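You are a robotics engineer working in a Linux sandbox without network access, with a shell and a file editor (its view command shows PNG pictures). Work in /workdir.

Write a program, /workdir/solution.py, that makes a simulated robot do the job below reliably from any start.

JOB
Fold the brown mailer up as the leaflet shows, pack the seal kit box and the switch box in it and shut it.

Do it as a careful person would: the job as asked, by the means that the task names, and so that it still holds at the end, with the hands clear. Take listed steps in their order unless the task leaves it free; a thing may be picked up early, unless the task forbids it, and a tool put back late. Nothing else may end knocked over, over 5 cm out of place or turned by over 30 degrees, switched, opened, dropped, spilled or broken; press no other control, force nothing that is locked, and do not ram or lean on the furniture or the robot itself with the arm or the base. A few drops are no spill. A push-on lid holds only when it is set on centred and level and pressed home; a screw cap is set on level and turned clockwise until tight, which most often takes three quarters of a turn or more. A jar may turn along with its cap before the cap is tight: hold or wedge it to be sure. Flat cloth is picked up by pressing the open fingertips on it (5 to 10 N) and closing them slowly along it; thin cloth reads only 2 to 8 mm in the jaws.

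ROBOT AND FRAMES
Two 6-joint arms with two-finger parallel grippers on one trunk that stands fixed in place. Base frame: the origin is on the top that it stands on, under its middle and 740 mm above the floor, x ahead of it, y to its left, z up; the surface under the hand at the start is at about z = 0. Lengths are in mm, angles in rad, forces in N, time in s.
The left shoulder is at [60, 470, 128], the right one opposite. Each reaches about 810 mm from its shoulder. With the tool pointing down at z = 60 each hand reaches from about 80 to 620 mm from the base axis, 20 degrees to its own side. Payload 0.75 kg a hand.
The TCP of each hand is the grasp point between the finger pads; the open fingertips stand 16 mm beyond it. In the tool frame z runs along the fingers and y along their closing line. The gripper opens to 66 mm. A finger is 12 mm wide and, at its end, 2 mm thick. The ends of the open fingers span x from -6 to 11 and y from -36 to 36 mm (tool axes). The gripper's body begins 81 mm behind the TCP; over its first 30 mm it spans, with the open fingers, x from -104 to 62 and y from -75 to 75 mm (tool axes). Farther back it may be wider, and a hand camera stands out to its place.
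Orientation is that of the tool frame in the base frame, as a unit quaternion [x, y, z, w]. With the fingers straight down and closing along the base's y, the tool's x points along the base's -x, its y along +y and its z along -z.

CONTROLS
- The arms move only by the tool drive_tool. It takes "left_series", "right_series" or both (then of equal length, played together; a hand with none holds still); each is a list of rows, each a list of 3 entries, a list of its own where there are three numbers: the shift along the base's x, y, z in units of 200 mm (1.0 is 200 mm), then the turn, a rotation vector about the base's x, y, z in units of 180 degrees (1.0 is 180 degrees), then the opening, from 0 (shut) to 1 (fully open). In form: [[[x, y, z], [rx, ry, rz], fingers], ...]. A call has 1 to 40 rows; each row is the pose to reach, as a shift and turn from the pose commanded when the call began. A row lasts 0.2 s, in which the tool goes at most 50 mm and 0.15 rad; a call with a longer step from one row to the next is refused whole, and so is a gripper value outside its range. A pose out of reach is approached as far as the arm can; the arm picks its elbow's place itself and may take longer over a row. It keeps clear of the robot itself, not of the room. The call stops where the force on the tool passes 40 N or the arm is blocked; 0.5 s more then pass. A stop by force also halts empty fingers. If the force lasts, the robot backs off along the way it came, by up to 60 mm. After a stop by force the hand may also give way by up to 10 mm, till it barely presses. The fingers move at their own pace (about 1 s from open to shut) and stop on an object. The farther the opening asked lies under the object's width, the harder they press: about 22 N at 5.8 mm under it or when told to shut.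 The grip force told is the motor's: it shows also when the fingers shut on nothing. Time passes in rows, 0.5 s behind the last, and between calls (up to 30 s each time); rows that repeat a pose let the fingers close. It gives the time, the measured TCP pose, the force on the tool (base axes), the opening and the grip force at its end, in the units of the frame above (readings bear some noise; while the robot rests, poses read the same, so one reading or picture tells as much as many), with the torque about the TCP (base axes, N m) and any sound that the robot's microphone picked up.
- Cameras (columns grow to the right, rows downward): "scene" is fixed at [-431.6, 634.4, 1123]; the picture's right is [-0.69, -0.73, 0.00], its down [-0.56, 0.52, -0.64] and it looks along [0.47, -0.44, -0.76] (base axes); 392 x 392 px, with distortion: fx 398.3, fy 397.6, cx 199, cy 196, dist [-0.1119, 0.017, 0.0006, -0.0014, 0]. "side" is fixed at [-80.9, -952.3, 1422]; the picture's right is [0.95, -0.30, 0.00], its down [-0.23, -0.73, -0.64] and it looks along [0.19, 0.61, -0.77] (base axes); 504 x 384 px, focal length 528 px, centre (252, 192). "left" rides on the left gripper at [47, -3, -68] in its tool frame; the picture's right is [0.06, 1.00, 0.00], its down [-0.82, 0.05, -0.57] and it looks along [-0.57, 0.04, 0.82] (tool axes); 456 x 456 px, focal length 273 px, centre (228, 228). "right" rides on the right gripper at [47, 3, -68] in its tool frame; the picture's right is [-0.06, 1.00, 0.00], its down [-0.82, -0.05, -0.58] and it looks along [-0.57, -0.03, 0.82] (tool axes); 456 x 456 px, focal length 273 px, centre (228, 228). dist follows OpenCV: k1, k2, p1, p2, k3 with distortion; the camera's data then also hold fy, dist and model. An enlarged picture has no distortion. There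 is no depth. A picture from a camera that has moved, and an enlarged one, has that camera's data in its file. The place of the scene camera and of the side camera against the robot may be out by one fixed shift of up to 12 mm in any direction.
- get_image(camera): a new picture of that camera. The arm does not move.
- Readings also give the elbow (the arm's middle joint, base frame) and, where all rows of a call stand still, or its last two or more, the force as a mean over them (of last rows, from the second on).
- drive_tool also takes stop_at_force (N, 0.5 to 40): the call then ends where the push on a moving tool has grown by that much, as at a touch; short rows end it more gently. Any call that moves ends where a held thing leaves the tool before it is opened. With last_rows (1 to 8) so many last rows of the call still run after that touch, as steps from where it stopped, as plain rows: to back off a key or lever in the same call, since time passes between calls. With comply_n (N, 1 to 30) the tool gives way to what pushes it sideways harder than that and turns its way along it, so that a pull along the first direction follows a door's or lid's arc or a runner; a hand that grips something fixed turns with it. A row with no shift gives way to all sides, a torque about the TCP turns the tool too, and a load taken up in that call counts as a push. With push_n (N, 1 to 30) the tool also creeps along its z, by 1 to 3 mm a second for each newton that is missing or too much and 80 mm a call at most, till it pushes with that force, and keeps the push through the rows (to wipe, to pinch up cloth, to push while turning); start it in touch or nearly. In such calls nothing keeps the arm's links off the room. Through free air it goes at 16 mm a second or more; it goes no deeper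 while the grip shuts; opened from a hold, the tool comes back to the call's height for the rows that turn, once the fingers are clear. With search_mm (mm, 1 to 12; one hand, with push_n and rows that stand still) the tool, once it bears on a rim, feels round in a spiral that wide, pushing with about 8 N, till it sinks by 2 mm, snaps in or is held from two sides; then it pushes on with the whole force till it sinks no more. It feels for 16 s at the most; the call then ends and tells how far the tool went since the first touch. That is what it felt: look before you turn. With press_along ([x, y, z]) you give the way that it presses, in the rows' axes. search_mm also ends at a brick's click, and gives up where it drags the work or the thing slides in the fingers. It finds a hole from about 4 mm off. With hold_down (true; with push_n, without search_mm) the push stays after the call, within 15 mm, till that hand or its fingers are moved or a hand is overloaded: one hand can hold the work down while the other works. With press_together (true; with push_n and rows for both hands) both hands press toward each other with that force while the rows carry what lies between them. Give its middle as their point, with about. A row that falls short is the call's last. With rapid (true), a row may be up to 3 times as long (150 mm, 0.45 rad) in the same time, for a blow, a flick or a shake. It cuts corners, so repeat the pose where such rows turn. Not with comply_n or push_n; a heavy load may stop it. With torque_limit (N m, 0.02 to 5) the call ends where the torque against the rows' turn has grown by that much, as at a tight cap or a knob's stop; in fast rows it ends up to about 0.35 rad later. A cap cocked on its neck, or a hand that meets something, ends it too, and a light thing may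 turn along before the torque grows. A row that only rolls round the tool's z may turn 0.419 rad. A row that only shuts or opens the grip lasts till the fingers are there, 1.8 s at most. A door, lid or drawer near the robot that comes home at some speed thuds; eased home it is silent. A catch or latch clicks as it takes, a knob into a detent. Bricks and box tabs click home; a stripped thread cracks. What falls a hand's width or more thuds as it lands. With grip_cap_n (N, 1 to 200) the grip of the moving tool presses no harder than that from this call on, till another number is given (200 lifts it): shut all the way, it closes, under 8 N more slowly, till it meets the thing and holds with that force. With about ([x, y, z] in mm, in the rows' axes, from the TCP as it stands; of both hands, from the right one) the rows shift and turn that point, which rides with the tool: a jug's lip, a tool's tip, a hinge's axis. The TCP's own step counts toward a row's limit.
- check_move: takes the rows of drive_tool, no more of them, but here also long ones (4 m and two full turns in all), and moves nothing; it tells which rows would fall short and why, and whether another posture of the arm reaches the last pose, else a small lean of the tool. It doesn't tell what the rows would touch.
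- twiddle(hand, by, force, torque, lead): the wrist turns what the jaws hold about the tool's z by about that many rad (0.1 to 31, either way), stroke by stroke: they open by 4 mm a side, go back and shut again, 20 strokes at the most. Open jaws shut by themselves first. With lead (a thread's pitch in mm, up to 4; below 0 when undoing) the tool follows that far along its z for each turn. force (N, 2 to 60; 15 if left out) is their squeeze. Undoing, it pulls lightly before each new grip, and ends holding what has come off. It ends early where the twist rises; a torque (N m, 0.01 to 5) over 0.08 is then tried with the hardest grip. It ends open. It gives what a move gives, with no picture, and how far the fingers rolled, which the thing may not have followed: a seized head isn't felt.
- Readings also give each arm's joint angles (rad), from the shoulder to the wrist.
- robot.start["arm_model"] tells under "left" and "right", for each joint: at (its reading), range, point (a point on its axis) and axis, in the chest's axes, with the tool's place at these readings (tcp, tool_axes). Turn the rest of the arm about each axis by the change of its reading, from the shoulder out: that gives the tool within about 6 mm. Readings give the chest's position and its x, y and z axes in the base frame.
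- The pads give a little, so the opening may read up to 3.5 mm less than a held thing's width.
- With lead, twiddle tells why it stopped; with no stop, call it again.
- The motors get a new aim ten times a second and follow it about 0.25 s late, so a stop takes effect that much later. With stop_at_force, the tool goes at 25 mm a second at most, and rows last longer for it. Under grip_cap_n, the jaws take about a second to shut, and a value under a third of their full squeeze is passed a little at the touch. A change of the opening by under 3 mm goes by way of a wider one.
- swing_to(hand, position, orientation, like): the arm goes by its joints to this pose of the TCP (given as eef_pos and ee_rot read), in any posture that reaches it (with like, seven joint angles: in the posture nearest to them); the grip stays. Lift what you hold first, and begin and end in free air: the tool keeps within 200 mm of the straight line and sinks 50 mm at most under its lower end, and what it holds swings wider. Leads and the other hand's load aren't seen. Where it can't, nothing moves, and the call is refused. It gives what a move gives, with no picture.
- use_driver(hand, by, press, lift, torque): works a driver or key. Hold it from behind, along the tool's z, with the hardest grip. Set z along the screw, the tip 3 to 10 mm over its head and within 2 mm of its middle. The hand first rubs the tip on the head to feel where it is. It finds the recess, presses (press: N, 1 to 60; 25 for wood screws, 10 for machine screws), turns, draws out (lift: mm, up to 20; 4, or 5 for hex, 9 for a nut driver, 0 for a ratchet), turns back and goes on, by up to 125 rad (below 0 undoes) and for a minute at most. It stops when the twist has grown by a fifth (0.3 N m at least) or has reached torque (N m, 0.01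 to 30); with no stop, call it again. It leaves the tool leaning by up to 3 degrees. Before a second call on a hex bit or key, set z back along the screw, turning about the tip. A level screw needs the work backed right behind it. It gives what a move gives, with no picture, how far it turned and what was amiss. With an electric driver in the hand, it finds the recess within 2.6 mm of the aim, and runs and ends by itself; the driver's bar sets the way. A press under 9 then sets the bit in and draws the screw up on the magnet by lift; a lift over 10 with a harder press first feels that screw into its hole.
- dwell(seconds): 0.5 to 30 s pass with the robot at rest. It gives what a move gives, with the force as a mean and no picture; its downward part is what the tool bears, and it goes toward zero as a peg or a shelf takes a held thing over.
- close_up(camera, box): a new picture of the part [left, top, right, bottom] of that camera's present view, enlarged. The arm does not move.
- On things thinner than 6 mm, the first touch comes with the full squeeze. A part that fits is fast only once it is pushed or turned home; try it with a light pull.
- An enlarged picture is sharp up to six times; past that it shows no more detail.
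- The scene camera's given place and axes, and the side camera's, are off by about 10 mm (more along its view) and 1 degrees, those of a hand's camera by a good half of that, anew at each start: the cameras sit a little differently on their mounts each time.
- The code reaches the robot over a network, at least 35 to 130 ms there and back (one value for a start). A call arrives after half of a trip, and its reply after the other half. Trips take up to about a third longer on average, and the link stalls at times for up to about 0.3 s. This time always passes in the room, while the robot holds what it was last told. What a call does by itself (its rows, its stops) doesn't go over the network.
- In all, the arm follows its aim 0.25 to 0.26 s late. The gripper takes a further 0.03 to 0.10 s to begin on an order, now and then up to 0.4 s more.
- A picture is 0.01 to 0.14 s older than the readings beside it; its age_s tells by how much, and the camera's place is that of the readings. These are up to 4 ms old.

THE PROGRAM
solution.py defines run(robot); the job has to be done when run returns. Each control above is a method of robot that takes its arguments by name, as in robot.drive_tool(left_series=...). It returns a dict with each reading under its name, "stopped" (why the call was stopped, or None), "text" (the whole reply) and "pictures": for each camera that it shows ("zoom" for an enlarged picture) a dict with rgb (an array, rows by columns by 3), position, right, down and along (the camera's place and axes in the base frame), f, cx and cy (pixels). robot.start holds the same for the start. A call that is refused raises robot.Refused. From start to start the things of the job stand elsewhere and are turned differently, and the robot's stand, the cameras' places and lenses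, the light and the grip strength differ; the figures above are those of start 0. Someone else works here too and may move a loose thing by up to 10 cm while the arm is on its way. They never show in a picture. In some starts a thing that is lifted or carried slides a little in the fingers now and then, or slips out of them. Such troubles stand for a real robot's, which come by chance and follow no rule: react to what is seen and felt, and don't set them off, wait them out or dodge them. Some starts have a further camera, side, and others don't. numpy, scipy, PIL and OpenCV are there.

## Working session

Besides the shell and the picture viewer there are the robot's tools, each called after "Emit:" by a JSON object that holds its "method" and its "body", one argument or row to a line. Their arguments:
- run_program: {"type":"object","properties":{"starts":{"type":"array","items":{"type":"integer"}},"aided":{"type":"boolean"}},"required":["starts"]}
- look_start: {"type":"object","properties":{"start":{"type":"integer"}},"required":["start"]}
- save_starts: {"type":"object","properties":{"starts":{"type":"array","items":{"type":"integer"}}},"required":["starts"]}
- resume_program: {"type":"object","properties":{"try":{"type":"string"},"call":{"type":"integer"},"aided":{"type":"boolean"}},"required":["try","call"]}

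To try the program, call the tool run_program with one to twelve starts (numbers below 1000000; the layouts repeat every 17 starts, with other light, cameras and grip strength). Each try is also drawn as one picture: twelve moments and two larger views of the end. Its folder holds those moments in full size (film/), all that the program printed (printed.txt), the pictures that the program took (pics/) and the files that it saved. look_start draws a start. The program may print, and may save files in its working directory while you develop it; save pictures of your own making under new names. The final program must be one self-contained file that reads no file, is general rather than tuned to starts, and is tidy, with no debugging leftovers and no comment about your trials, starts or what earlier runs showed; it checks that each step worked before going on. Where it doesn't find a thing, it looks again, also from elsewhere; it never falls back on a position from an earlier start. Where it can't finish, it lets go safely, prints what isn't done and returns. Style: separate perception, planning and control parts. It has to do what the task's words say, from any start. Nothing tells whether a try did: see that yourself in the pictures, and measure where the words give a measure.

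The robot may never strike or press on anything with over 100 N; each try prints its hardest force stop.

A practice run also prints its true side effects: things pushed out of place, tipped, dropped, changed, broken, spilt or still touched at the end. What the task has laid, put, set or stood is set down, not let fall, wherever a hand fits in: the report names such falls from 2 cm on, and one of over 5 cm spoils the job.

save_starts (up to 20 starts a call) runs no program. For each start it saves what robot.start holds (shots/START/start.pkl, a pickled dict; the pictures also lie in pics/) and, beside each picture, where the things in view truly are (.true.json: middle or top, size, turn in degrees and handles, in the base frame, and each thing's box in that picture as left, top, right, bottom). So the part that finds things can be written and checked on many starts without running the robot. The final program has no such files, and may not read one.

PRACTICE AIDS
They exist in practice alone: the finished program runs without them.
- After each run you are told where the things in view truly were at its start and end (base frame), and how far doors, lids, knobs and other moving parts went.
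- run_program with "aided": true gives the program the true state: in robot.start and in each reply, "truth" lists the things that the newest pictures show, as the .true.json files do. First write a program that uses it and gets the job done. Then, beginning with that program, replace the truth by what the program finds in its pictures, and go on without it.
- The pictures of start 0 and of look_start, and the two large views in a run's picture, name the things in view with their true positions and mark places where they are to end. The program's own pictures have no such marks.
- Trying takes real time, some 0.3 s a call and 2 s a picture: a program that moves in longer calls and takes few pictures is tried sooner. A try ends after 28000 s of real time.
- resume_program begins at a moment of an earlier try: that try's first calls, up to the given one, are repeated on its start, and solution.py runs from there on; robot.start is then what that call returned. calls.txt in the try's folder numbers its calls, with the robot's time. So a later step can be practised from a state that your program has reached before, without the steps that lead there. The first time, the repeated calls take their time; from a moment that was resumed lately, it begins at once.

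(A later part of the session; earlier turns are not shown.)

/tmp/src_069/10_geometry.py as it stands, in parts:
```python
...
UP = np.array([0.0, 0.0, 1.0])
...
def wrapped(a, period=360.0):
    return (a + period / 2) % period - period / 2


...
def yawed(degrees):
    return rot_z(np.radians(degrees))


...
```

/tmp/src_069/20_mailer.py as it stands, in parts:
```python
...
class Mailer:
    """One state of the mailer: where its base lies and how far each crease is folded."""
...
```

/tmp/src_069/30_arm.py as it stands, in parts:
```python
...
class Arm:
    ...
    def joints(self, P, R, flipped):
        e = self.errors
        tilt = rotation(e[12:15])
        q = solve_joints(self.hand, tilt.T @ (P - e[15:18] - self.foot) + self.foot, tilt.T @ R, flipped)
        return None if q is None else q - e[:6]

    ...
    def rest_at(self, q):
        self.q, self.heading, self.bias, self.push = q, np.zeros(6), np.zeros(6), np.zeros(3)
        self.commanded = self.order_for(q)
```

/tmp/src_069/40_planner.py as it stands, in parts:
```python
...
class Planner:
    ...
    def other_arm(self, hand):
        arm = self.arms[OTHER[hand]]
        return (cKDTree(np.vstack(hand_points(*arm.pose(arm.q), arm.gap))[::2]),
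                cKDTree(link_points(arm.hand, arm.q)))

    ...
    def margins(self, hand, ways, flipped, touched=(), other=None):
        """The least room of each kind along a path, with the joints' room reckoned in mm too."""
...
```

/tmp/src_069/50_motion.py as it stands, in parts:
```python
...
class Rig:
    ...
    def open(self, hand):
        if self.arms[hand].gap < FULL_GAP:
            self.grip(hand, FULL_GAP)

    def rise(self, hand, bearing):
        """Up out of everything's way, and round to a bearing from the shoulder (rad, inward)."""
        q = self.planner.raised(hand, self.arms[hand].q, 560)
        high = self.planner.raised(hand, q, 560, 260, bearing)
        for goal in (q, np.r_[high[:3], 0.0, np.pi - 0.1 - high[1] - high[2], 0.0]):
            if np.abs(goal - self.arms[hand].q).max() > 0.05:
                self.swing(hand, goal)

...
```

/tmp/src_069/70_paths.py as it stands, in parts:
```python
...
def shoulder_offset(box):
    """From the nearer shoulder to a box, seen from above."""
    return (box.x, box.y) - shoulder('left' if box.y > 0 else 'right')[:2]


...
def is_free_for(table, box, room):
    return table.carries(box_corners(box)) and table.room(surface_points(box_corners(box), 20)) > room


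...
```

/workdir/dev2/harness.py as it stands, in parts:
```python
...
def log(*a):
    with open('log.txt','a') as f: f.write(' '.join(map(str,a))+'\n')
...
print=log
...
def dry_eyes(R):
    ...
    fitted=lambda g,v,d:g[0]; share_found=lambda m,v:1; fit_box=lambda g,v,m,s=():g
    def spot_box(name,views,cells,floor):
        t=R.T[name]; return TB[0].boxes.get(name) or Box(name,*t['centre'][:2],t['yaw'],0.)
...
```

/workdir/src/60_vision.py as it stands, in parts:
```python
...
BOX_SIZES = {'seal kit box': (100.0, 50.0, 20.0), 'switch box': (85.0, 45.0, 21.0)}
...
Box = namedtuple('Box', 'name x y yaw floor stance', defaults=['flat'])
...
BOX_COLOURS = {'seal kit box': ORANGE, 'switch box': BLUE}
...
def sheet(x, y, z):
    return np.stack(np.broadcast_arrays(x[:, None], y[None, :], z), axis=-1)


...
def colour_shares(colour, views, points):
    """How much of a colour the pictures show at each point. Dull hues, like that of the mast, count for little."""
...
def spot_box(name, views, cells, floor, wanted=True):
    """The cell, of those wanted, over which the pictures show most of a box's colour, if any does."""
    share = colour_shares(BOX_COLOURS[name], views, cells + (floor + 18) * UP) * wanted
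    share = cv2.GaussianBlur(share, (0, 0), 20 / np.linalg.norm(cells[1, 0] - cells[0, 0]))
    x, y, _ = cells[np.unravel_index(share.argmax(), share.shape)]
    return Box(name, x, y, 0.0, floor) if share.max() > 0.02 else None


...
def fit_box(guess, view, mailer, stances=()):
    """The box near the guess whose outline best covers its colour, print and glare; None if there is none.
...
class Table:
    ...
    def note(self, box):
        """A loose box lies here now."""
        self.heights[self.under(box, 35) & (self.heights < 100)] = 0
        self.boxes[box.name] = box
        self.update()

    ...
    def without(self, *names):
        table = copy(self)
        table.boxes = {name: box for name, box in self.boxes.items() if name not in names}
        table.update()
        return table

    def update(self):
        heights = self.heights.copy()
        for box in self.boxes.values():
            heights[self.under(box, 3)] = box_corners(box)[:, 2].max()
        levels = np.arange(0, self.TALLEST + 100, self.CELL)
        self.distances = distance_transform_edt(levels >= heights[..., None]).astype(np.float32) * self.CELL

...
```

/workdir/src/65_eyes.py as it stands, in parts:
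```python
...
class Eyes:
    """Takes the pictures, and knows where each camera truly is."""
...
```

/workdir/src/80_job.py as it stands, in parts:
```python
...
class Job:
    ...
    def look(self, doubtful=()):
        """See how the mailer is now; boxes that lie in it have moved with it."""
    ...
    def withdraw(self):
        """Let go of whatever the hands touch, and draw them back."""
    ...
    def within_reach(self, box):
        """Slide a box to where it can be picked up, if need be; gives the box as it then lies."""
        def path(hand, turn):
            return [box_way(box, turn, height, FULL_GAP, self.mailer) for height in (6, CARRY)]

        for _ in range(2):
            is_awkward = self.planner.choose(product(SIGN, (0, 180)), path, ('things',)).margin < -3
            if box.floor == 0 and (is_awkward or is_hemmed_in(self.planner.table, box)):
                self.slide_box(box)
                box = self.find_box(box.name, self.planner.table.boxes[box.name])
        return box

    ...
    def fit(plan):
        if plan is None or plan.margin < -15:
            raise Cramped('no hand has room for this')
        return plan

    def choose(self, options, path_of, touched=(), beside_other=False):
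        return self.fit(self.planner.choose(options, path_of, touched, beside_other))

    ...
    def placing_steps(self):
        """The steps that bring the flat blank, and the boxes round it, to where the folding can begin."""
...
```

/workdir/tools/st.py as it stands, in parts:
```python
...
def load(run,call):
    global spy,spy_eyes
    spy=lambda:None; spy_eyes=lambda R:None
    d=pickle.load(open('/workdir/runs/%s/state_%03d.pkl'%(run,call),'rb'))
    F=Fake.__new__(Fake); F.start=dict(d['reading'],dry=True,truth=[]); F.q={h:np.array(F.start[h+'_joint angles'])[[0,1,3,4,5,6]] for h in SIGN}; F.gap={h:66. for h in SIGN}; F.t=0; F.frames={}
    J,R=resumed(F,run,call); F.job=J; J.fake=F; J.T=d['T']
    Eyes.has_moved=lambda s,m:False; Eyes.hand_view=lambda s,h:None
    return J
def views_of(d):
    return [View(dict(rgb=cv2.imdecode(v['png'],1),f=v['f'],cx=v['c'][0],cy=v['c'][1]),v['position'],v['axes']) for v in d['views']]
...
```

```bash
cd /workdir; export OMP_NUM_THREADS=1; cat tools/dry2.py | cut -c1-220 | head -50; cat > /tmp/r5.py <<'E'
exec(open('/workdir/tools/st.py').read())
from multiprocessing import Pool
def one(f):
    d=pickle.load(open(f,'rb')); t=d['truth']; g=Box(*d['guess'])
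    if not t or g.yaw!=0.0 or g.floor>30: return None
    v=views_of(d)[0]; o=np.arange(-150,150,4.); cells=sheet(g.x+o,g.y+o,0.)
    if np.linalg.norm(v.position-(g.x,g.y,0))<250: return None
    sh=cv2.GaussianBlur(colour_shares(BOX_COLOURS[g.name],[v],cells+18*UP),(0,0),5); far=np.linalg.norm(cells[...,:2]-t['centre'][:2],axis=-1)>100
    sp=spot_box(g.name,[v],cells,g.floor); b=sp and fit_box(sp,v,Mailer(2000,0,0))
    return f.split('runs/')[1],g.name[:4],t.get('tilt'),sh.max(),sh[far].max(),b and (np.hypot(b.x-t['centre'][0],b.y-t['centre'][1]),abs(wrapped(b.yaw-t['yaw'],180))),t['centre'][2]
F=sorted(glob.glob('/workdir/runs/0[56]*/box_*.pkl'))
with Pool(2) as p: R=[r for r in p.map(one,F) if r]
print(len(R),'least peaks',sorted(round(float(r[3]),2) for r in R)[:8],'least ratio',sorted(round(float(r[3]/max(r[4],.001)),1) for r in R)[:8])
for r in R:
    if (r[2] or 0)<3 and r[6]<16 and (r[5] is None or r[5][0]>13 or r[5][1]>5): print(r)
E
time python3 /tmp/r5.py 2>&1 | sed 's/np.float[0-9]*//g' | tail
```

```text
# offline kinematic dry run: python tools/dry2.py START [call numbers to draw]
import sys; exec(open('/workdir/tools/layouts.py').read().split("if __name__")[0]); _truth=truth; _mont=mont
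exec(open('/workdir/solution.py').read())
S=int(sys.argv[1]); os.environ['DRY']=str(S); os.makedirs(f'/tmp/dry/{S}',exist_ok=True); os.chdir(f'/tmp/dry/{S}'); open('log.txt','w').close()
class Fake:
    class Refused(Exception): pass
    def __init__(s):
        s.start=pickle.load(open(f'/workdir/shots/{S}/start.pkl','rb')); s.start['truth']=[dict(t) for t in _truth(S).values()]; s.start['dry']=True
        s.q={h:np.array(s.start[h+'_joint angles'])[[0,1,3,4,5,6]] for h in SIGN}; s.gap={h:66. for h in SIGN}; s.t=0; s.frames={}
    def reply(s):
        r=dict(s.start); r.update(stopped=None,text='click click',time=s.t); r['truth']=[]
        for h in SIGN: q=s.q[h]; r[h+'_joint angles']=[q[0],q[1],0,*q[2:]]; r[h+'_finger_gap']=max(s.gap[h],47 if getattr(s,'cap',0)==18 else 8.5 if getattr(s,'thick',0) else 2.2)
        J=getattr(s,'job',None)
        if J: s.frames[J.rig.robot.n]=({h:(*a.pose(a.q),a.gap,linkage(h,a.q)[2]) for h,a in J.rig.arms.items()},LAST[0] or J.mailer)
        return r
    def solve(s,h,P,R,ref):
        c=[q for q in (solve_joints(h,P,R,f) for f in (0,1)) if q is not None]
        if not c: log('  UNREACHABLE',h,P); return ref
        q=min(c,key=lambda q:np.abs(q-ref).sum())
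        if min((q-JOINT_LOW).min(),(JOINT_HIGH-q).min())<0: log('  LIMIT',h,q)
        return q
    def swing_to(s,hand,position,orientation,like): s.t+=2; s.q[hand]=s.solve(hand,np.array(position),Rotation.from_quat(orientation).as_matrix(),np.array(like)[[0,1,3,4,5,6]]); return s.reply()
    def drive_tool(s,**kw):
        s.cap=kw.get('grip_cap_n',getattr(s,'cap',0))
        for h in SIGN:
            if h+'_series' not in kw: continue
            P,R=linkage(h,s.q[h])[:2]; s.t+=.6+.2*len(kw[h+'_series'])
            for d,r,g in kw[h+'_series']:
                q=s.solve(h,P+200*np.array(d),rotation(np.pi*np.array(r))@R,s.q[h])
                if np.abs(q-s.q[h]).max()>.6: log('  JUMP',h,s.q[h],q)
                s.q[h]=q; s.gap[h]=66*g
        return s.reply()
    def dwell(s,seconds): s.t+=seconds; return s.reply()
LAST=[None]; _f=Rig.follow
def _follow(s,hand,ways,*a,**k): LAST[0]=ways[-1].mailer or LAST[0]; _f(s,hand,ways,*a,**k)
Rig.follow=_follow
def draw(fr,tag):
    H,m=fr; c=m.at(0,0,0); ims=[]
    for ax in ([[0,-1,0],[-1,0,0]],[[1,0,0],[0,0,-1]],[[0,-1,0],[0,0,-1]]):
        ax=np.array(ax,float); im=np.full((260 if ax[1,2] else 330,420,3),255,np.uint8); o=np.array([210,245 if ax[1,2] else 170])
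        px=lambda P:np.round(((np.array(P)-c)@m.axes)@ax.T*.7+o).astype(np.int32)
        for n,t in PANELS.items(): cv2.polylines(im,[px([m.point(n,*p) for p in t.outline])],True,(0,110,200),1,cv2.LINE_AA)
        for h,(P,R,gap,pts) in H.items():
            col=(200,0,0) if h=='left' else (0,140,0)
            for V in HAND_PARTS+[finger_corners(gap,1),finger_corners(gap,-1)]: cv2.polylines(im,[cv2.convexHull(px(P+V@R.T))],True,col,1,cv2.LINE_AA)
            cv2.polylines(im,[px([pts[0],pts[2],pts[3]])],False,col,2)
        ims.append(im)
    im=np.vstack(ims); cv2.putText(im,tag,(5,20),0,.6,(0,0,0),2); return im
R_=Fake()
_th=Job.take_hold
566 least peaks [0.03, 0.03, 0.04, 0.04, 0.06, 0.07, 0.08, 0.08] least ratio [1.0, 1.0, 1.0, 1.0, 1.0, 1.0, 1.0, 2.2]
('065_start105/box_270.pkl', 'swit', 0, (0.31479257), (0.31479257), None, 11.0)
('065_start105/box_273.pkl', 'swit', 0, (0.5185038), (0.5185038), ((330.8719540849602), 62.5), 11.0)
('065_start105/box_276.pkl', 'swit', 0, (0.3198122), (0.3198122), None, 11.0)
('065_start105/box_279.pkl', 'swit', 0, (0.51631397), (0.51631397), ((330.7423468502333), 61.5), 11.0)
('065_start105/box_296.pkl', 'swit', 0, (0.30214304), (0.30214304), ((361.95165423023), 33.0), 11.0)
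('065_start105/box_306.pkl', 'swit', 0, (0.3429024), (0.3429024), ((357.0952253951318), 57.5), 11.0)
('065_start105/box_318.pkl', 'swit', 0, (0.40250963), (0.40250963), ((369.8744767281589), 38.5), 11.0)
('067_start105/box_323.pkl', 'seal', 0, (0.16078372), (0.002407127), ((59.02731032793203), 73.5), 10.0)
real	2m10.722s
user	4m7.045s
sys	0m0.622s
```

```bash
cd /workdir; export OMP_NUM_THREADS=1; sed -i 's/if share.max() > 0.02 else None/if share.max() > 0.01 else None/' src/60_vision.py
sed -i 's/    def spot_box(name,views,cells,floor):/    def spot_box(name,views,cells,floor,wanted=True):/' dev2/harness.py
grep -n "#### packing" runs/066_start205/log.txt | head -2
cat > tools/parks.py <<'E'
# box handling (clearing, packing) on the real table maps of tools/spots.py, with a kinematic robot
exec(open('/workdir/tools/st.py').read())
from multiprocessing import Pool
import re as _re
CALL=int(_re.search(r'packing.* at call (\d+)',open('/workdir/runs/066_start205/log.txt').read()).group(1))
def one(arg):
    f,seed=arg; s=int(f.split('_')[-1][:-4]); top,heights,boxes,blank,E=pickle.load(open(f,'rb'))
    J=load('066_start205',CALL); folded=J.mailer; J.mailer=Mailer(*blank); t=J.planner.table; t.top,t.heights,t.boxes=top,heights,{k:Box(*v) for k,v in boxes.items()}; t.update()
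    for h,a in J.rig.arms.items(): a.errors=E[h]; a.rest_at(J.rig.joints(h)); J.rig.rise(h,.1)
    g=globals(); g['fit_box']=lambda g,v,m,s=():g; g['spot_box']=lambda n,*a:t.boxes[n]; out=[]; bad=0; g['print']=lambda *a:out.append('[%s]'%a)
    rnd=np.random.default_rng(seed*1000+s)
    def nudge(n):
        for _ in range(50):
            b=t.boxes[n]; d=yawed(rnd.uniform(0,360))[:2,0]*rnd.uniform(40,100); c=b._replace(x=b.x+d[0],y=b.y+d[1],yaw=b.yaw+rnd.uniform(-15,15))
            if is_free_for(t.without(n),c,10) and np.linalg.norm(shoulder_offset(c))>150 and np.hypot(c.x,c.y)>110: t.note(c); out.append('~%s(%d,%d)'%(n[:2],c.x,c.y)); return
    def do(name,act):
        for k in range(3):
            try: act(); b=t.boxes[name]; out.append('%s(%d,%d)'%(name[:2],b.x,b.y)); return 0
            except Mishap as e:
                import traceback; b=t.boxes[name]; out.append('!%s@%s %s(%d,%d,%d)'%(e,[x.name for x in traceback.extract_tb(e.__traceback__)][-3],name[:2],b.x,b.y,b.yaw)) if k==0 else 0; J.withdraw()
        return 1
    if seed: nudge(list(BOX_SIZES)[seed%2])
    for st in list(J.placing_steps())[:2]:
        if not st.done: bad+=do(st.action.args[0],st.action)
    J.mailer=folded
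    if not bad:
        for n in BOX_SIZES: bad+=do(n,partial(J.pack,n))
    return bad,'%d L%d '%(s,s%17)+' '.join(out)
if __name__=='__main__':
    F=sorted(glob.glob('/tmp/st/table_*.pkl')); F=[f for f in F if len(sys.argv)<3 or f.split('_')[-1][:-4] in sys.argv[2:]]
    with Pool(2) as p: R=p.map(one,[(f,int(k)) for f in F for k in sys.argv[1].split(',')],1)
    for b,o in R:
        if b or '!' in o or '[' in o or len(F)<9: builtins.print('FAIL' if b else 'ok  ',o[:260])
    builtins.print(len(R),sum(b>0 for b,o in R))
E
time python3 tools/parks.py 0 2>&1 | tail -30
```

```text
494:#### packing the seal kit box at call 579
550:#### packing the switch box at call 626
FAIL 109 L7 sw(420,-320) se(420,400) se(276,33) !no hand has room for this@bring_box sw(420,-320,180)
FAIL 19 L2 se(420,-320) !there is no place for the switch box@do sw(132,-270,-127)
FAIL 24 L7 sw(420,-320) se(420,400) se(276,33) !no hand has room for this@bring_box sw(420,-320,180)
FAIL 256747 L13 sw(420,-320) !no hand has room for this@bring_box se(365,-125,-134)
FAIL 36 L2 se(420,-320) !there is no place for the switch box@do sw(132,-270,-127)
FAIL 41 L7 sw(420,-320) se(420,400) se(276,33) !no hand has room for this@bring_box sw(420,-320,180)
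FAIL 685430 L7 sw(420,-320) se(420,400) se(276,33) !no hand has room for this@bring_box sw(420,-320,180)
FAIL 894066 L2 se(420,-320) !there is no place for the switch box@do sw(132,-270,-127)
54 8
real	2m21.678s
user	4m24.082s
sys	0m7.949s
```

```bash
cd /workdir; export OMP_NUM_THREADS=1; python3 - <<'E'
s=open('tools/parks.py').read()
s=s.replace("    rnd=np.random","""    g['fitted']=lambda g,v,d:g[0]; g['share_found']=lambda m,v:1; Eyes.fixed_view=lambda s,n,p=None:None; low=[0]
    def chosen(s,options,path_of,touched=(),beside_other=False):
        p=s.planner.choose(options,path_of,touched,beside_other)
        if p.margin<-8:
            W=s.planner.margins(p.hand,path_of(*p.option),p.flipped,touched,s.planner.other_arm(p.hand) if beside_other else None); out.append('[%s %s]'%(p.hand[0],{k:int(v) for k,v in W.items() if v<0}))
        return s.fit(p)
    Job.choose=chosen; J.look()
    rnd=np.random""")
s=s.replace("out.append('%s(%d,%d)'%(name[:2],b.x,b.y)); return 0","out.append('%s(%d,%d)'%(name[:2],b.x,b.y)); J.look(); return 0").replace("J.withdraw()","J.withdraw(); J.look()").replace("range(3)","range(2)")
open('tools/parks.py','w').write(s)
E
python3 tools/parks.py 0 24 256747 257596 46 43 34 2>&1 | tail -30;  time python3 tools/parks.py 1,2 $(seq 34 50) 2>&1 | tail -30
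```

```text
  LIMIT right [ 0.9  0.5  0.4 -0.   2.3 -0. ]
  LIMIT right [ 0.9  0.5  0.4 -0.   2.3 -0. ]
ok   24 L7 sw(420,-320) se(420,400) se(276,33) [looking at the mailer: no clear way for the left arm] [looking at the mailer: no clear way for the left arm] sw(276,-26)
FAIL 256747 L13 sw(420,-320) [r {'things': -18}] !no hand has room for this@bring_box se(365,-125,-134) [r {'things': -18}]
ok   257596 L12 sw(420,-320) se(276,33) sw(276,-26)
ok   34 L0 sw(420,-320) se(400,-460) se(276,33) sw(276,-26)
ok   43 L9 sw(420,-320) se(276,33) sw(276,-26)
ok   46 L12 sw(420,-320) se(276,33) sw(276,-26)
6 1
FAIL 34 L0 ~se(629,-24) sw(420,-320) [l {'reach': -100}] !no hand has room for this@slide_box se(629,-24,-104) [drawing back: a pose is out of reach] [l {'reach': -100}] [drawing back: a pose is out of reach]
FAIL 36 L2 ~sw(107,-185) se(420,-320) !there is no place for the switch box@do sw(107,-185,-127)
FAIL 36 L2 ~se(274,-109) se(420,-320) !there is no place for the switch box@do sw(132,-270,-127)
ok   41 L7 ~sw(386,-317) se(420,400) se(276,33) [looking at the mailer: no clear way for the left arm] [looking at the mailer: no clear way for the left arm] sw(276,-26)
ok   41 L7 ~se(341,-38) sw(420,-320) [r {'things': -12}] se(400,-460) [r {'things': -12}] se(276,33) sw(276,-26)
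FAIL 43 L9 ~se(679,-311) sw(420,-320) !the seal kit box cannot be slid within reach@within_reach se(679,-311,-100) sw(276,33)
ok   44 L10 ~sw(444,-266) sw(440,-320) se(400,-460) [r {'things': -6}] se(276,33) sw(276,-26)
ok   44 L10 ~se(261,-3) sw(420,-320) se(400,-460) [r {'things': -6}] se(276,33) sw(276,-26)
34 4
real	2m4.436s
user	3m48.089s
sys	0m8.937s
```

```bash
cd /workdir; cat src/*.py > solution.py; wc -l src/*; cat src/70_paths.py
```

```text
   113 src/10_geometry.py
   119 src/20_mailer.py
   138 src/30_arm.py
   171 src/40_planner.py
   167 src/50_motion.py
   494 src/60_vision.py
   209 src/65_eyes.py
   323 src/70_paths.py
   685 src/80_job.py
  2419 total

# =============================================================== hand paths for the folds

Grasp = namedtuple('Grasp', 'panel point slant facing')


def pinch_way(mailer, grasp, gap=0.0):
    """The fingers pinch a panel at a point; the hand lies in the panel's plane, toward `slant`."""
    R, _ = mailer.frame(grasp.panel)
    body = np.array([cos(grasp.slant), sin(grasp.slant), 0.0])
    return way(mailer.point(grasp.panel, *grasp.point), R @ aim(body, grasp.facing * np.cross(UP, body)), gap, mailer)


def fold_ways(mailer, grasp, creases, keys, step=6.0):
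    """The pinched panel is led through the key angles of the creases."""
    return [pinch_way(mailer.bent(dict(zip(creases, key))), grasp) for key in tween(keys, step)]


def ear_grasp(side, end, height, out, slant, facing=1):
    s, e = SIGN[side], END[end]
    return Grasp(f'{side} {end} ear', (e * (WALL_U + height), s * (EAR_V + out)),
                 np.degrees(np.arctan2(s * cos(slant), e * sin(slant))), facing * s * e)


WORK_PLACE = (288.0, 0.0, 0.0)
# Angles of an end wall and of the ear that it is led by.
LIFTING, BENDING = [(0, 48), (20, 40), (55, 18)], [(68, 11), (90, 0), (148, -16)]
RAISING_TOUCHES = ['left wing', 'right wing'] + [f'{side} {end} ear' for side in SIGN for end in END]


def raising_ways(mailer, end, hand, slant, facing, step=6.0):
    """Ways that lift an end wall where it lies, that bend it over at the work place, and that stand it up.

    The place allows for the slide and turn that the bending gives the base.
    """
    grasp, creases = ear_grasp(hand, end, 34, 38, slant, facing), (end, f'{hand} {end} ear')
    placed = mailer.placed(WORK_PLACE[0] + 8 * END[end], WORK_PLACE[1], 4 * SIGN[hand] * END[end])
    return (fold_ways(mailer, grasp, creases, LIFTING, step), fold_ways(placed, grasp, creases, BENDING, step),
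            fold_ways(placed, grasp, creases, BENDING[:0:-1], step))


def plan_raising(planner, mailer, end, hands=SIGN, slants=(32, 40, 50)):
    def path(*option):
        lifting, bending, _ = raising_ways(mailer, end, *option, 20)
        return [backed(lifting[0], 70)] + lifting + bending

    return planner.choose(product(hands, slants, (1, -1)), path, RAISING_TOUCHES)


def least_room(table, states):
    return min(table.room(face_points(state) + 10 * UP) for state in states)


def turning_pivot(table, blank):
    """The point of a blank that lies the wrong way round, about which it turns with the most room."""
    def merit(pivot):
        off_middle = np.linalg.norm(blank.at(*pivot, 0) - (230, 0, 0))
        return min(least_room(table, blank.swivelling(pivot, -blank.yaw)[2:]), 15) - off_middle / 5

    return max(product((-20, 10, 40, 90), (0, -40, 40)), key=merit)


def starting_place(planner, blank):
    """The nearest place that the flat blank can be slid to, where a hand has room to raise its back wall."""
    def is_free(place):
        swept = blank.sliding_to(place)
        return (least_room(planner.table, swept[1:]) > min(15.0, least_room(planner.table, [blank]) - 2)
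                and planner.table.carries(np.array([state.at(90, 0, 0) for state in swept])))

    here = (blank.x, blank.y, blank.yaw)
    places = [(x, y, blank.yaw) for x in range(60, 201, 20) for y in range(-175, 176, 25)]
    places.sort(key=lambda place: np.hypot(place[0] - blank.x, place[1] - blank.y))
    best = (-np.inf, here)
    for place in filter(lambda place: place == here or is_free(place), [here] + places):
        margin = plan_raising(planner, blank.placed(*place), 'back').margin
        if margin > (-7.5 if place == here else -2):
            return place
        best = max(best, (margin + 4 * (place == here), place))
    return best[1]


def is_at(mailer, place, shift, turn):
    return np.hypot(mailer.x - place[0], mailer.y - place[1]) < shift and abs(wrapped(mailer.yaw - place[2])) < turn


def sliding_way(place, heading, lean, gap, mailer):
    """Both open fingertips stand on something flat; the hand leans toward its heading."""
    return way(place, yawed(heading) @ rot_y(np.radians(lean)) @ aim(UP, (1, 0, 0)), gap, mailer)


SPAN = 63.0


def span_way(mailer, ear, facing, tilt, outward, height, gap=SPAN):
    """One fingertip stands by a flat ear's crease, the other at its free edge; tilting lifts the edge."""
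    s, e = PANELS[ear].outward[1], END[PANELS[ear].parent]
    R = mailer.axes @ aim((0, -s * sin(tilt), cos(tilt)), (facing, 0, 0))
    place = mailer.at(90 * e, s * (EAR_EDGE_V + outward - SPAN), height)
    return way(place, R, gap, mailer, fingertip(SPAN, s * facing))


def side_wall_state(mailer, side, outer, roll):
    return mailer.bent({f'{side} outer': outer, f'{side} top': roll / 2, f'{side} inner': roll / 2})


def flap_edge(mailer, side, u):
    return mailer.point(f'{side} inner', u, SIGN[side] * (INNER_V + 66), 0)


def turned_about(w, pivot, axis, angle):
    turn = rotation(np.radians(angle) * axis)
    return w._replace(P=pivot + turn @ (w.P - pivot), R=turn @ w.R)


# Outer wall's angle, roll of the inner wall, the fingertip's distance from the inner wall's crease,
# the hand's elevation and its opening.
FLAP_UP = [(5, 2, 60, 42, 0), (14, 6, 58, 39, 0), (30, 14, 56, 34, 0), (56, 30, 56, 30, 0)]
ROLL_UP = [(22, 10, 56, 38, 0), (32, 14, 56, 34, 0), (46, 22, 56, 30, 0), (62, 36, 56, 31, 0)]
ROLL_OVER = [ROLL_UP[-1], (74, 55, 56, 37, 30), (80, 72, 52, 45, 66), (86, 90, 43, 53, 66)]
# Roll of the inner wall, the hand's elevation, and the outer fingertip's depth under the wall's top.
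ROLL_DOWN = [(90, 53, 38), (108, 59, 41), (125, 67, 43), (145, 78, 45), (162, 88, 45)]
# Outer wall's angle, the hand's elevation, and the outer fingertip's depth under the wall's top.
PROPPING = [(38, 28, 12), (62, 33, 14), (88, 45, 24)]
WALL_TOP = 69.5


def side_axes(side, facing, lean, elevation):
    """The hand points in at a side wall. As it comes upright it leans, to keep the wrist off its limit."""
    R = aim((0, SIGN[side] * cos(elevation), sin(elevation)), (facing, 0, 0))
    return R @ rot_y(np.radians(lean * np.clip((elevation - 60) / 24, 0, 1)))


def roll_way(mailer, side, facing, lean, u, outer, roll, reach, elevation, gap):
    """The upper finger leads the inner wall by its back; the lower one comes to lie on the outer wall."""
    s = SIGN[side]
    state = side_wall_state(mailer, side, outer, roll)
    R = side_axes(side, facing, lean, elevation)
    place = state.point(f'{side} inner', u, s * (INNER_V + reach), 0)
    return way(place, mailer.axes @ R, gap, state, fingertip(gap, s * facing))


def propping_way(mailer, side, facing, lean, u, outer, elevation, depth):
    """The lower fingertip lies on the outer wall of a side that has sprung back half rolled."""
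    s, state = SIGN[side], side_wall_state(mailer, side, outer, 92)
    R = mailer.axes @ side_axes(side, facing, lean, elevation)
    return way(state.point(f'{side} outer', u, s * (TOP_V - depth), 0), R, FULL_GAP, state, fingertip(FULL_GAP, -s * facing))


def clamp_way(mailer, side, facing, lean, u, elevation, depth, gap, inward=0.0):
    """The outer fingertip lies on the upright outer wall, at a depth under its top."""
    s, R = SIGN[side], side_axes(side, facing, lean, elevation)
    place = mailer.at(u, s * (OUTER_V + CARD / 2 - inward), WALL_TOP - depth)
    return way(place, mailer.axes @ R, gap, mailer, fingertip(gap, -s * facing))


def roll_down_way(mailer, side, facing, lean, u, roll, elevation, depth):
    """The two fingers close the inner wall against the outer one, which is kept firmly on its stop."""
    gap = (CARD / 2 + depth * sin(roll) - (INNER_V - TOP_V + CARD / 2) * cos(roll)) / sin(roll - elevation)
    state = side_wall_state(mailer, side, 90, roll)
    return clamp_way(state, side, facing, lean, u, elevation, depth, min(gap, FULL_GAP), 2.5)


def braced(mailer, side):
    """The mailer with its end walls held upright by the ears of one side."""
    return mailer.bent({'back': 91, 'front': 91, **{f'{side} {end} ear': 87 for end in END}})


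def brace_way(mailer, side, slope, gap, lift=0.0):
    """The flanks of the open fingers lie on the top corners of both ears of one side, clear of the wing.

    The back wall is the harder one to draw up, so its corner gets more of the finger.
    """
    s, swing, flare = SIGN[side], 8, 17
    corners = [mailer.point(f'{side} {end} ear', 126.5 * e, 128 * s) for end, e in END.items()]
    flank = np.array([0, -s * sin(slope), cos(slope)])
    along = np.array([-sin(swing), s * cos(slope) * cos(swing), sin(slope) * cos(swing)])
    R = mailer.axes @ aim(along * cos(flare) + flank * sin(flare), -flank)
    return way(np.mean(corners, 0) + mailer.axes @ (2.5, 0, lift), R, gap, mailer, TIP + (14.2, 0, -27))


def wing_grasp(side, height, out, slant, facing):
    s = SIGN[side]
    return Grasp(f'{side} wing', (LID_U + height, s * (WING_V + out)), s * (90 - slant), facing)


def tuck_grasp(side, slant, facing):
    return Grasp('tuck', (TUCK_U + 36, 58 * SIGN[side]), SIGN[side] * slant, facing)


# The lid's and the tuck's angle, how far the hand leans toward the front, and its room from the lid.
TUCKING = [(0, 52, -8, 30), (38, 66, -8, 8), (48, 84, 4, 2), (52, 104, 14, 0), (54, 116, 20, -1), (68, 112, 26, -1)]
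SHUTTING = [(68, 26), (80, 18), (90, 12)]


def lid_state(mailer, lid, tuck):
    """The mailer with its lid at an angle from upright."""
    return mailer.bent({'lid': lid + 90 - mailer['back'], 'tuck': tuck})


def lid_axes(mailer, side, facing, lean, tilt):
    R = aim((-sin(tilt), 0, cos(tilt)), (0, facing, 0)) @ rot_y(np.radians(-lean * facing * SIGN[side]))
    return mailer.axes @ R


def tucking_way(mailer, side, facing, lean, lid, tuck, tilt, room):
    """The front fingertip lies on the tuck; the other closes in to meet the lid."""
    state, R = lid_state(mailer, lid, tuck), lid_axes(mailer, side, facing, lean, tilt)
    place = state.point('tuck', TUCK_U + 36, 28 * SIGN[side], 0)
    normal = state.frame('lid')[0][:, 2]
    gap = (state.point('lid', TUCK_U, 0, 0) - place) @ normal / min(facing * R[:, 1] @ normal, -0.01)
    gap = min(gap + room, FULL_GAP)
    return way(place, R, gap, state, fingertip(gap, -facing))


def shutting_way(mailer, side, facing, lean, lid, tilt, gap=FULL_GAP):
    """The rear fingertip lies on the lid, near the tuck."""
    state, R = lid_state(mailer, lid, 178 - lid), lid_axes(mailer, side, facing, lean, tilt)
    return way(state.point('lid', TUCK_U - 28, 28 * SIGN[side], 0), R, gap, state, fingertip(gap, facing))


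def lies_flat(box):
    """Whether a box lies on its broad face, and not on the other box."""
    return box.stance == 'flat' and box.floor <= CARD


def is_packed(box, mailer):
    """Whether a box lies in the mailer, clear of where the wings and the tuck go."""
    u, v, _ = mailer.local(box_corners(box)).T
    return lies_flat(box) and u.min() > -53 and u.max() < 64 and np.abs(v).max() < 82


def carrying_courses(box, goal, mailer):
    """Lists of the places that a box passes over, one for each way round that it can turn.

    It enters and leaves the mailer over a side wall.
    """
    stops, outside = [goal], [at for at in (box, goal) if not is_inside(at, mailer)]
    if len(outside) == 1:
        x, y, _ = mailer.at(-8, 230 * np.sign(mailer.local((outside[0].x, outside[0].y, 0))[1]), 0)
        stops.insert(0, goal._replace(x=x, y=y))
    for spin in wrapped(goal.yaw - box.yaw) + np.array([0, 360, -360]):
        if abs(spin) < 225:
            yield [box._replace(x=(box.x + stops[0].x) / 2, y=(box.y + stops[0].y) / 2, yaw=box.yaw + spin / 2), *stops]


def box_way(box, turn, height, gap, mailer=None):
    """The fingers stand on either side of a box, across its width, their tips at a height over its floor.

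    One that stands on its side or end is held as near its top as one that lies flat.
    """
    R = aim(UP, (cos(box.yaw + turn), sin(box.yaw + turn), 0))
    taller = size_of(box)[2] - BOX_SIZES[box.name][2]
    return way((box.x, box.y, box.floor + taller + height), R, gap, mailer, TIP + (14, 0, 0))


def standing_by(place, stance, yaw):
    """Where a box has to stand, so that it lies at a place once it is leaned over."""
    box = place._replace(stance=stance, yaw=yaw)
    dx, dy, _ = yawed(yaw)[:, 1] * sum(size_of(box)[1:]) / 2
    return box._replace(x=box.x - dx, y=box.y - dy)


def laying_ways(box, turn, mailer=None):
    """Ways that lean a standing box over its bottom edge, and ways in which the lower finger lets it down."""
    (along, across, _), (_, thickness, height) = yawed(box.yaw).T, size_of(box)
    edge = (box.x, box.y, box.floor) + across * thickness / 2
    leaning = [turned_about(box_way(box, turn, 7, 0, mailer), edge, along, -angle) for angle in range(0, 51, 10)]
    lowering = [way(edge + across * (height + beyond) + 7 * UP, leaning[-1].R, 50, mailer, fingertip(50, -cos(turn)))
                for beyond in (-12, 15)]
    return leaning, lowering + [backed(lowering[-1], 40)]


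def shoulder_offset(box):
    """From the nearer shoulder to a box, seen from above."""
    return (box.x, box.y) - shoulder('left' if box.y > 0 else 'right')[:2]


def folding_zone(course):
    """Outlines of what the blank sweeps over on its course and on to the work place, and of the hands' room beside it."""
    states = course + [course[0].placed(*WORK_PLACE).bent({'back': 60})]
    swept = np.vstack([face_points(state) for state in states] + [cuboid((300, 700), (-140, 140), (0,))])
    beside = [cuboid((215, 295), (240 * s, 375 * s), (0,)) for s in SIGN.values()]
    return [cv2.convexHull(points[points[:, 2] < 60, :2].astype(np.float32)) for points in [swept] + beside]


def clearance(box, zone):
    return min(-cv2.pointPolygonTest(outline, (x, y), True) for outline in zone for x, y, _ in box_corners(box))


def is_free_for(table, box, room):
    return table.carries(box_corners(box)) and table.room(surface_points(box_corners(box), 20)) > room


def parking_place(table, box, zone, rooms=(45,)):
    """The nearest place outside the zone with the first of the rooms that can be had, in easy reach on the box's side."""
    s = 1 if box.y > 0 else -1
    spots = [Box(box.name, x, s * y, 180.0, 0.0)
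             for x in range(-40, 540, 20) for y in range(260, 800, 20)]
    spots = [spot for spot in spots if 250 < np.linalg.norm(shoulder_offset(spot)) < 480 and clearance(spot, zone) > 70]
    spots.sort(key=lambda spot: np.hypot(spot.x - box.x, spot.y - box.y))
    for room, spot in product(rooms, spots):
        if is_free_for(table, spot, room) and table.carries(box_corners(spot) + (0, s * room, 0)):
            return spot
    raise Mishap(f'there is no place for the {box.name}')


def is_hemmed_in(table, box):
    """Whether the other box is so near that a finger may not fit between the two."""
    return gap_between(box, table.other_box(box.name)) < 12


def reachable_place(table, box):
    """Where a box can be slid to that is too far, too near or too hemmed in to be picked up."""
    offset = shoulder_offset(box)
    radius = np.linalg.norm(offset)
    least = min(20.0, table.room(surface_points(box_corners(box), 20)) - 3)
    for share, turn in product((1, 0.6, -0.6), (0, 20, -20, 40, -40, 60, -60)):
        length = share * (min(490 - radius, -50) if radius > 380 else max(270 - radius, 50)) / cos(turn)
        dx, dy = yawed(turn)[:2, :2] @ offset * length / radius
        swept = [box._replace(x=box.x + k * dx, y=box.y + k * dy) for k in (0.25, 0.5, 0.75, 1)]
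        if all(is_free_for(table, step, least) for step in swept) and not is_hemmed_in(table, swept[-1]):
            return swept[-1]
    raise Mishap(f'the {box.name} cannot be slid within reach')
```

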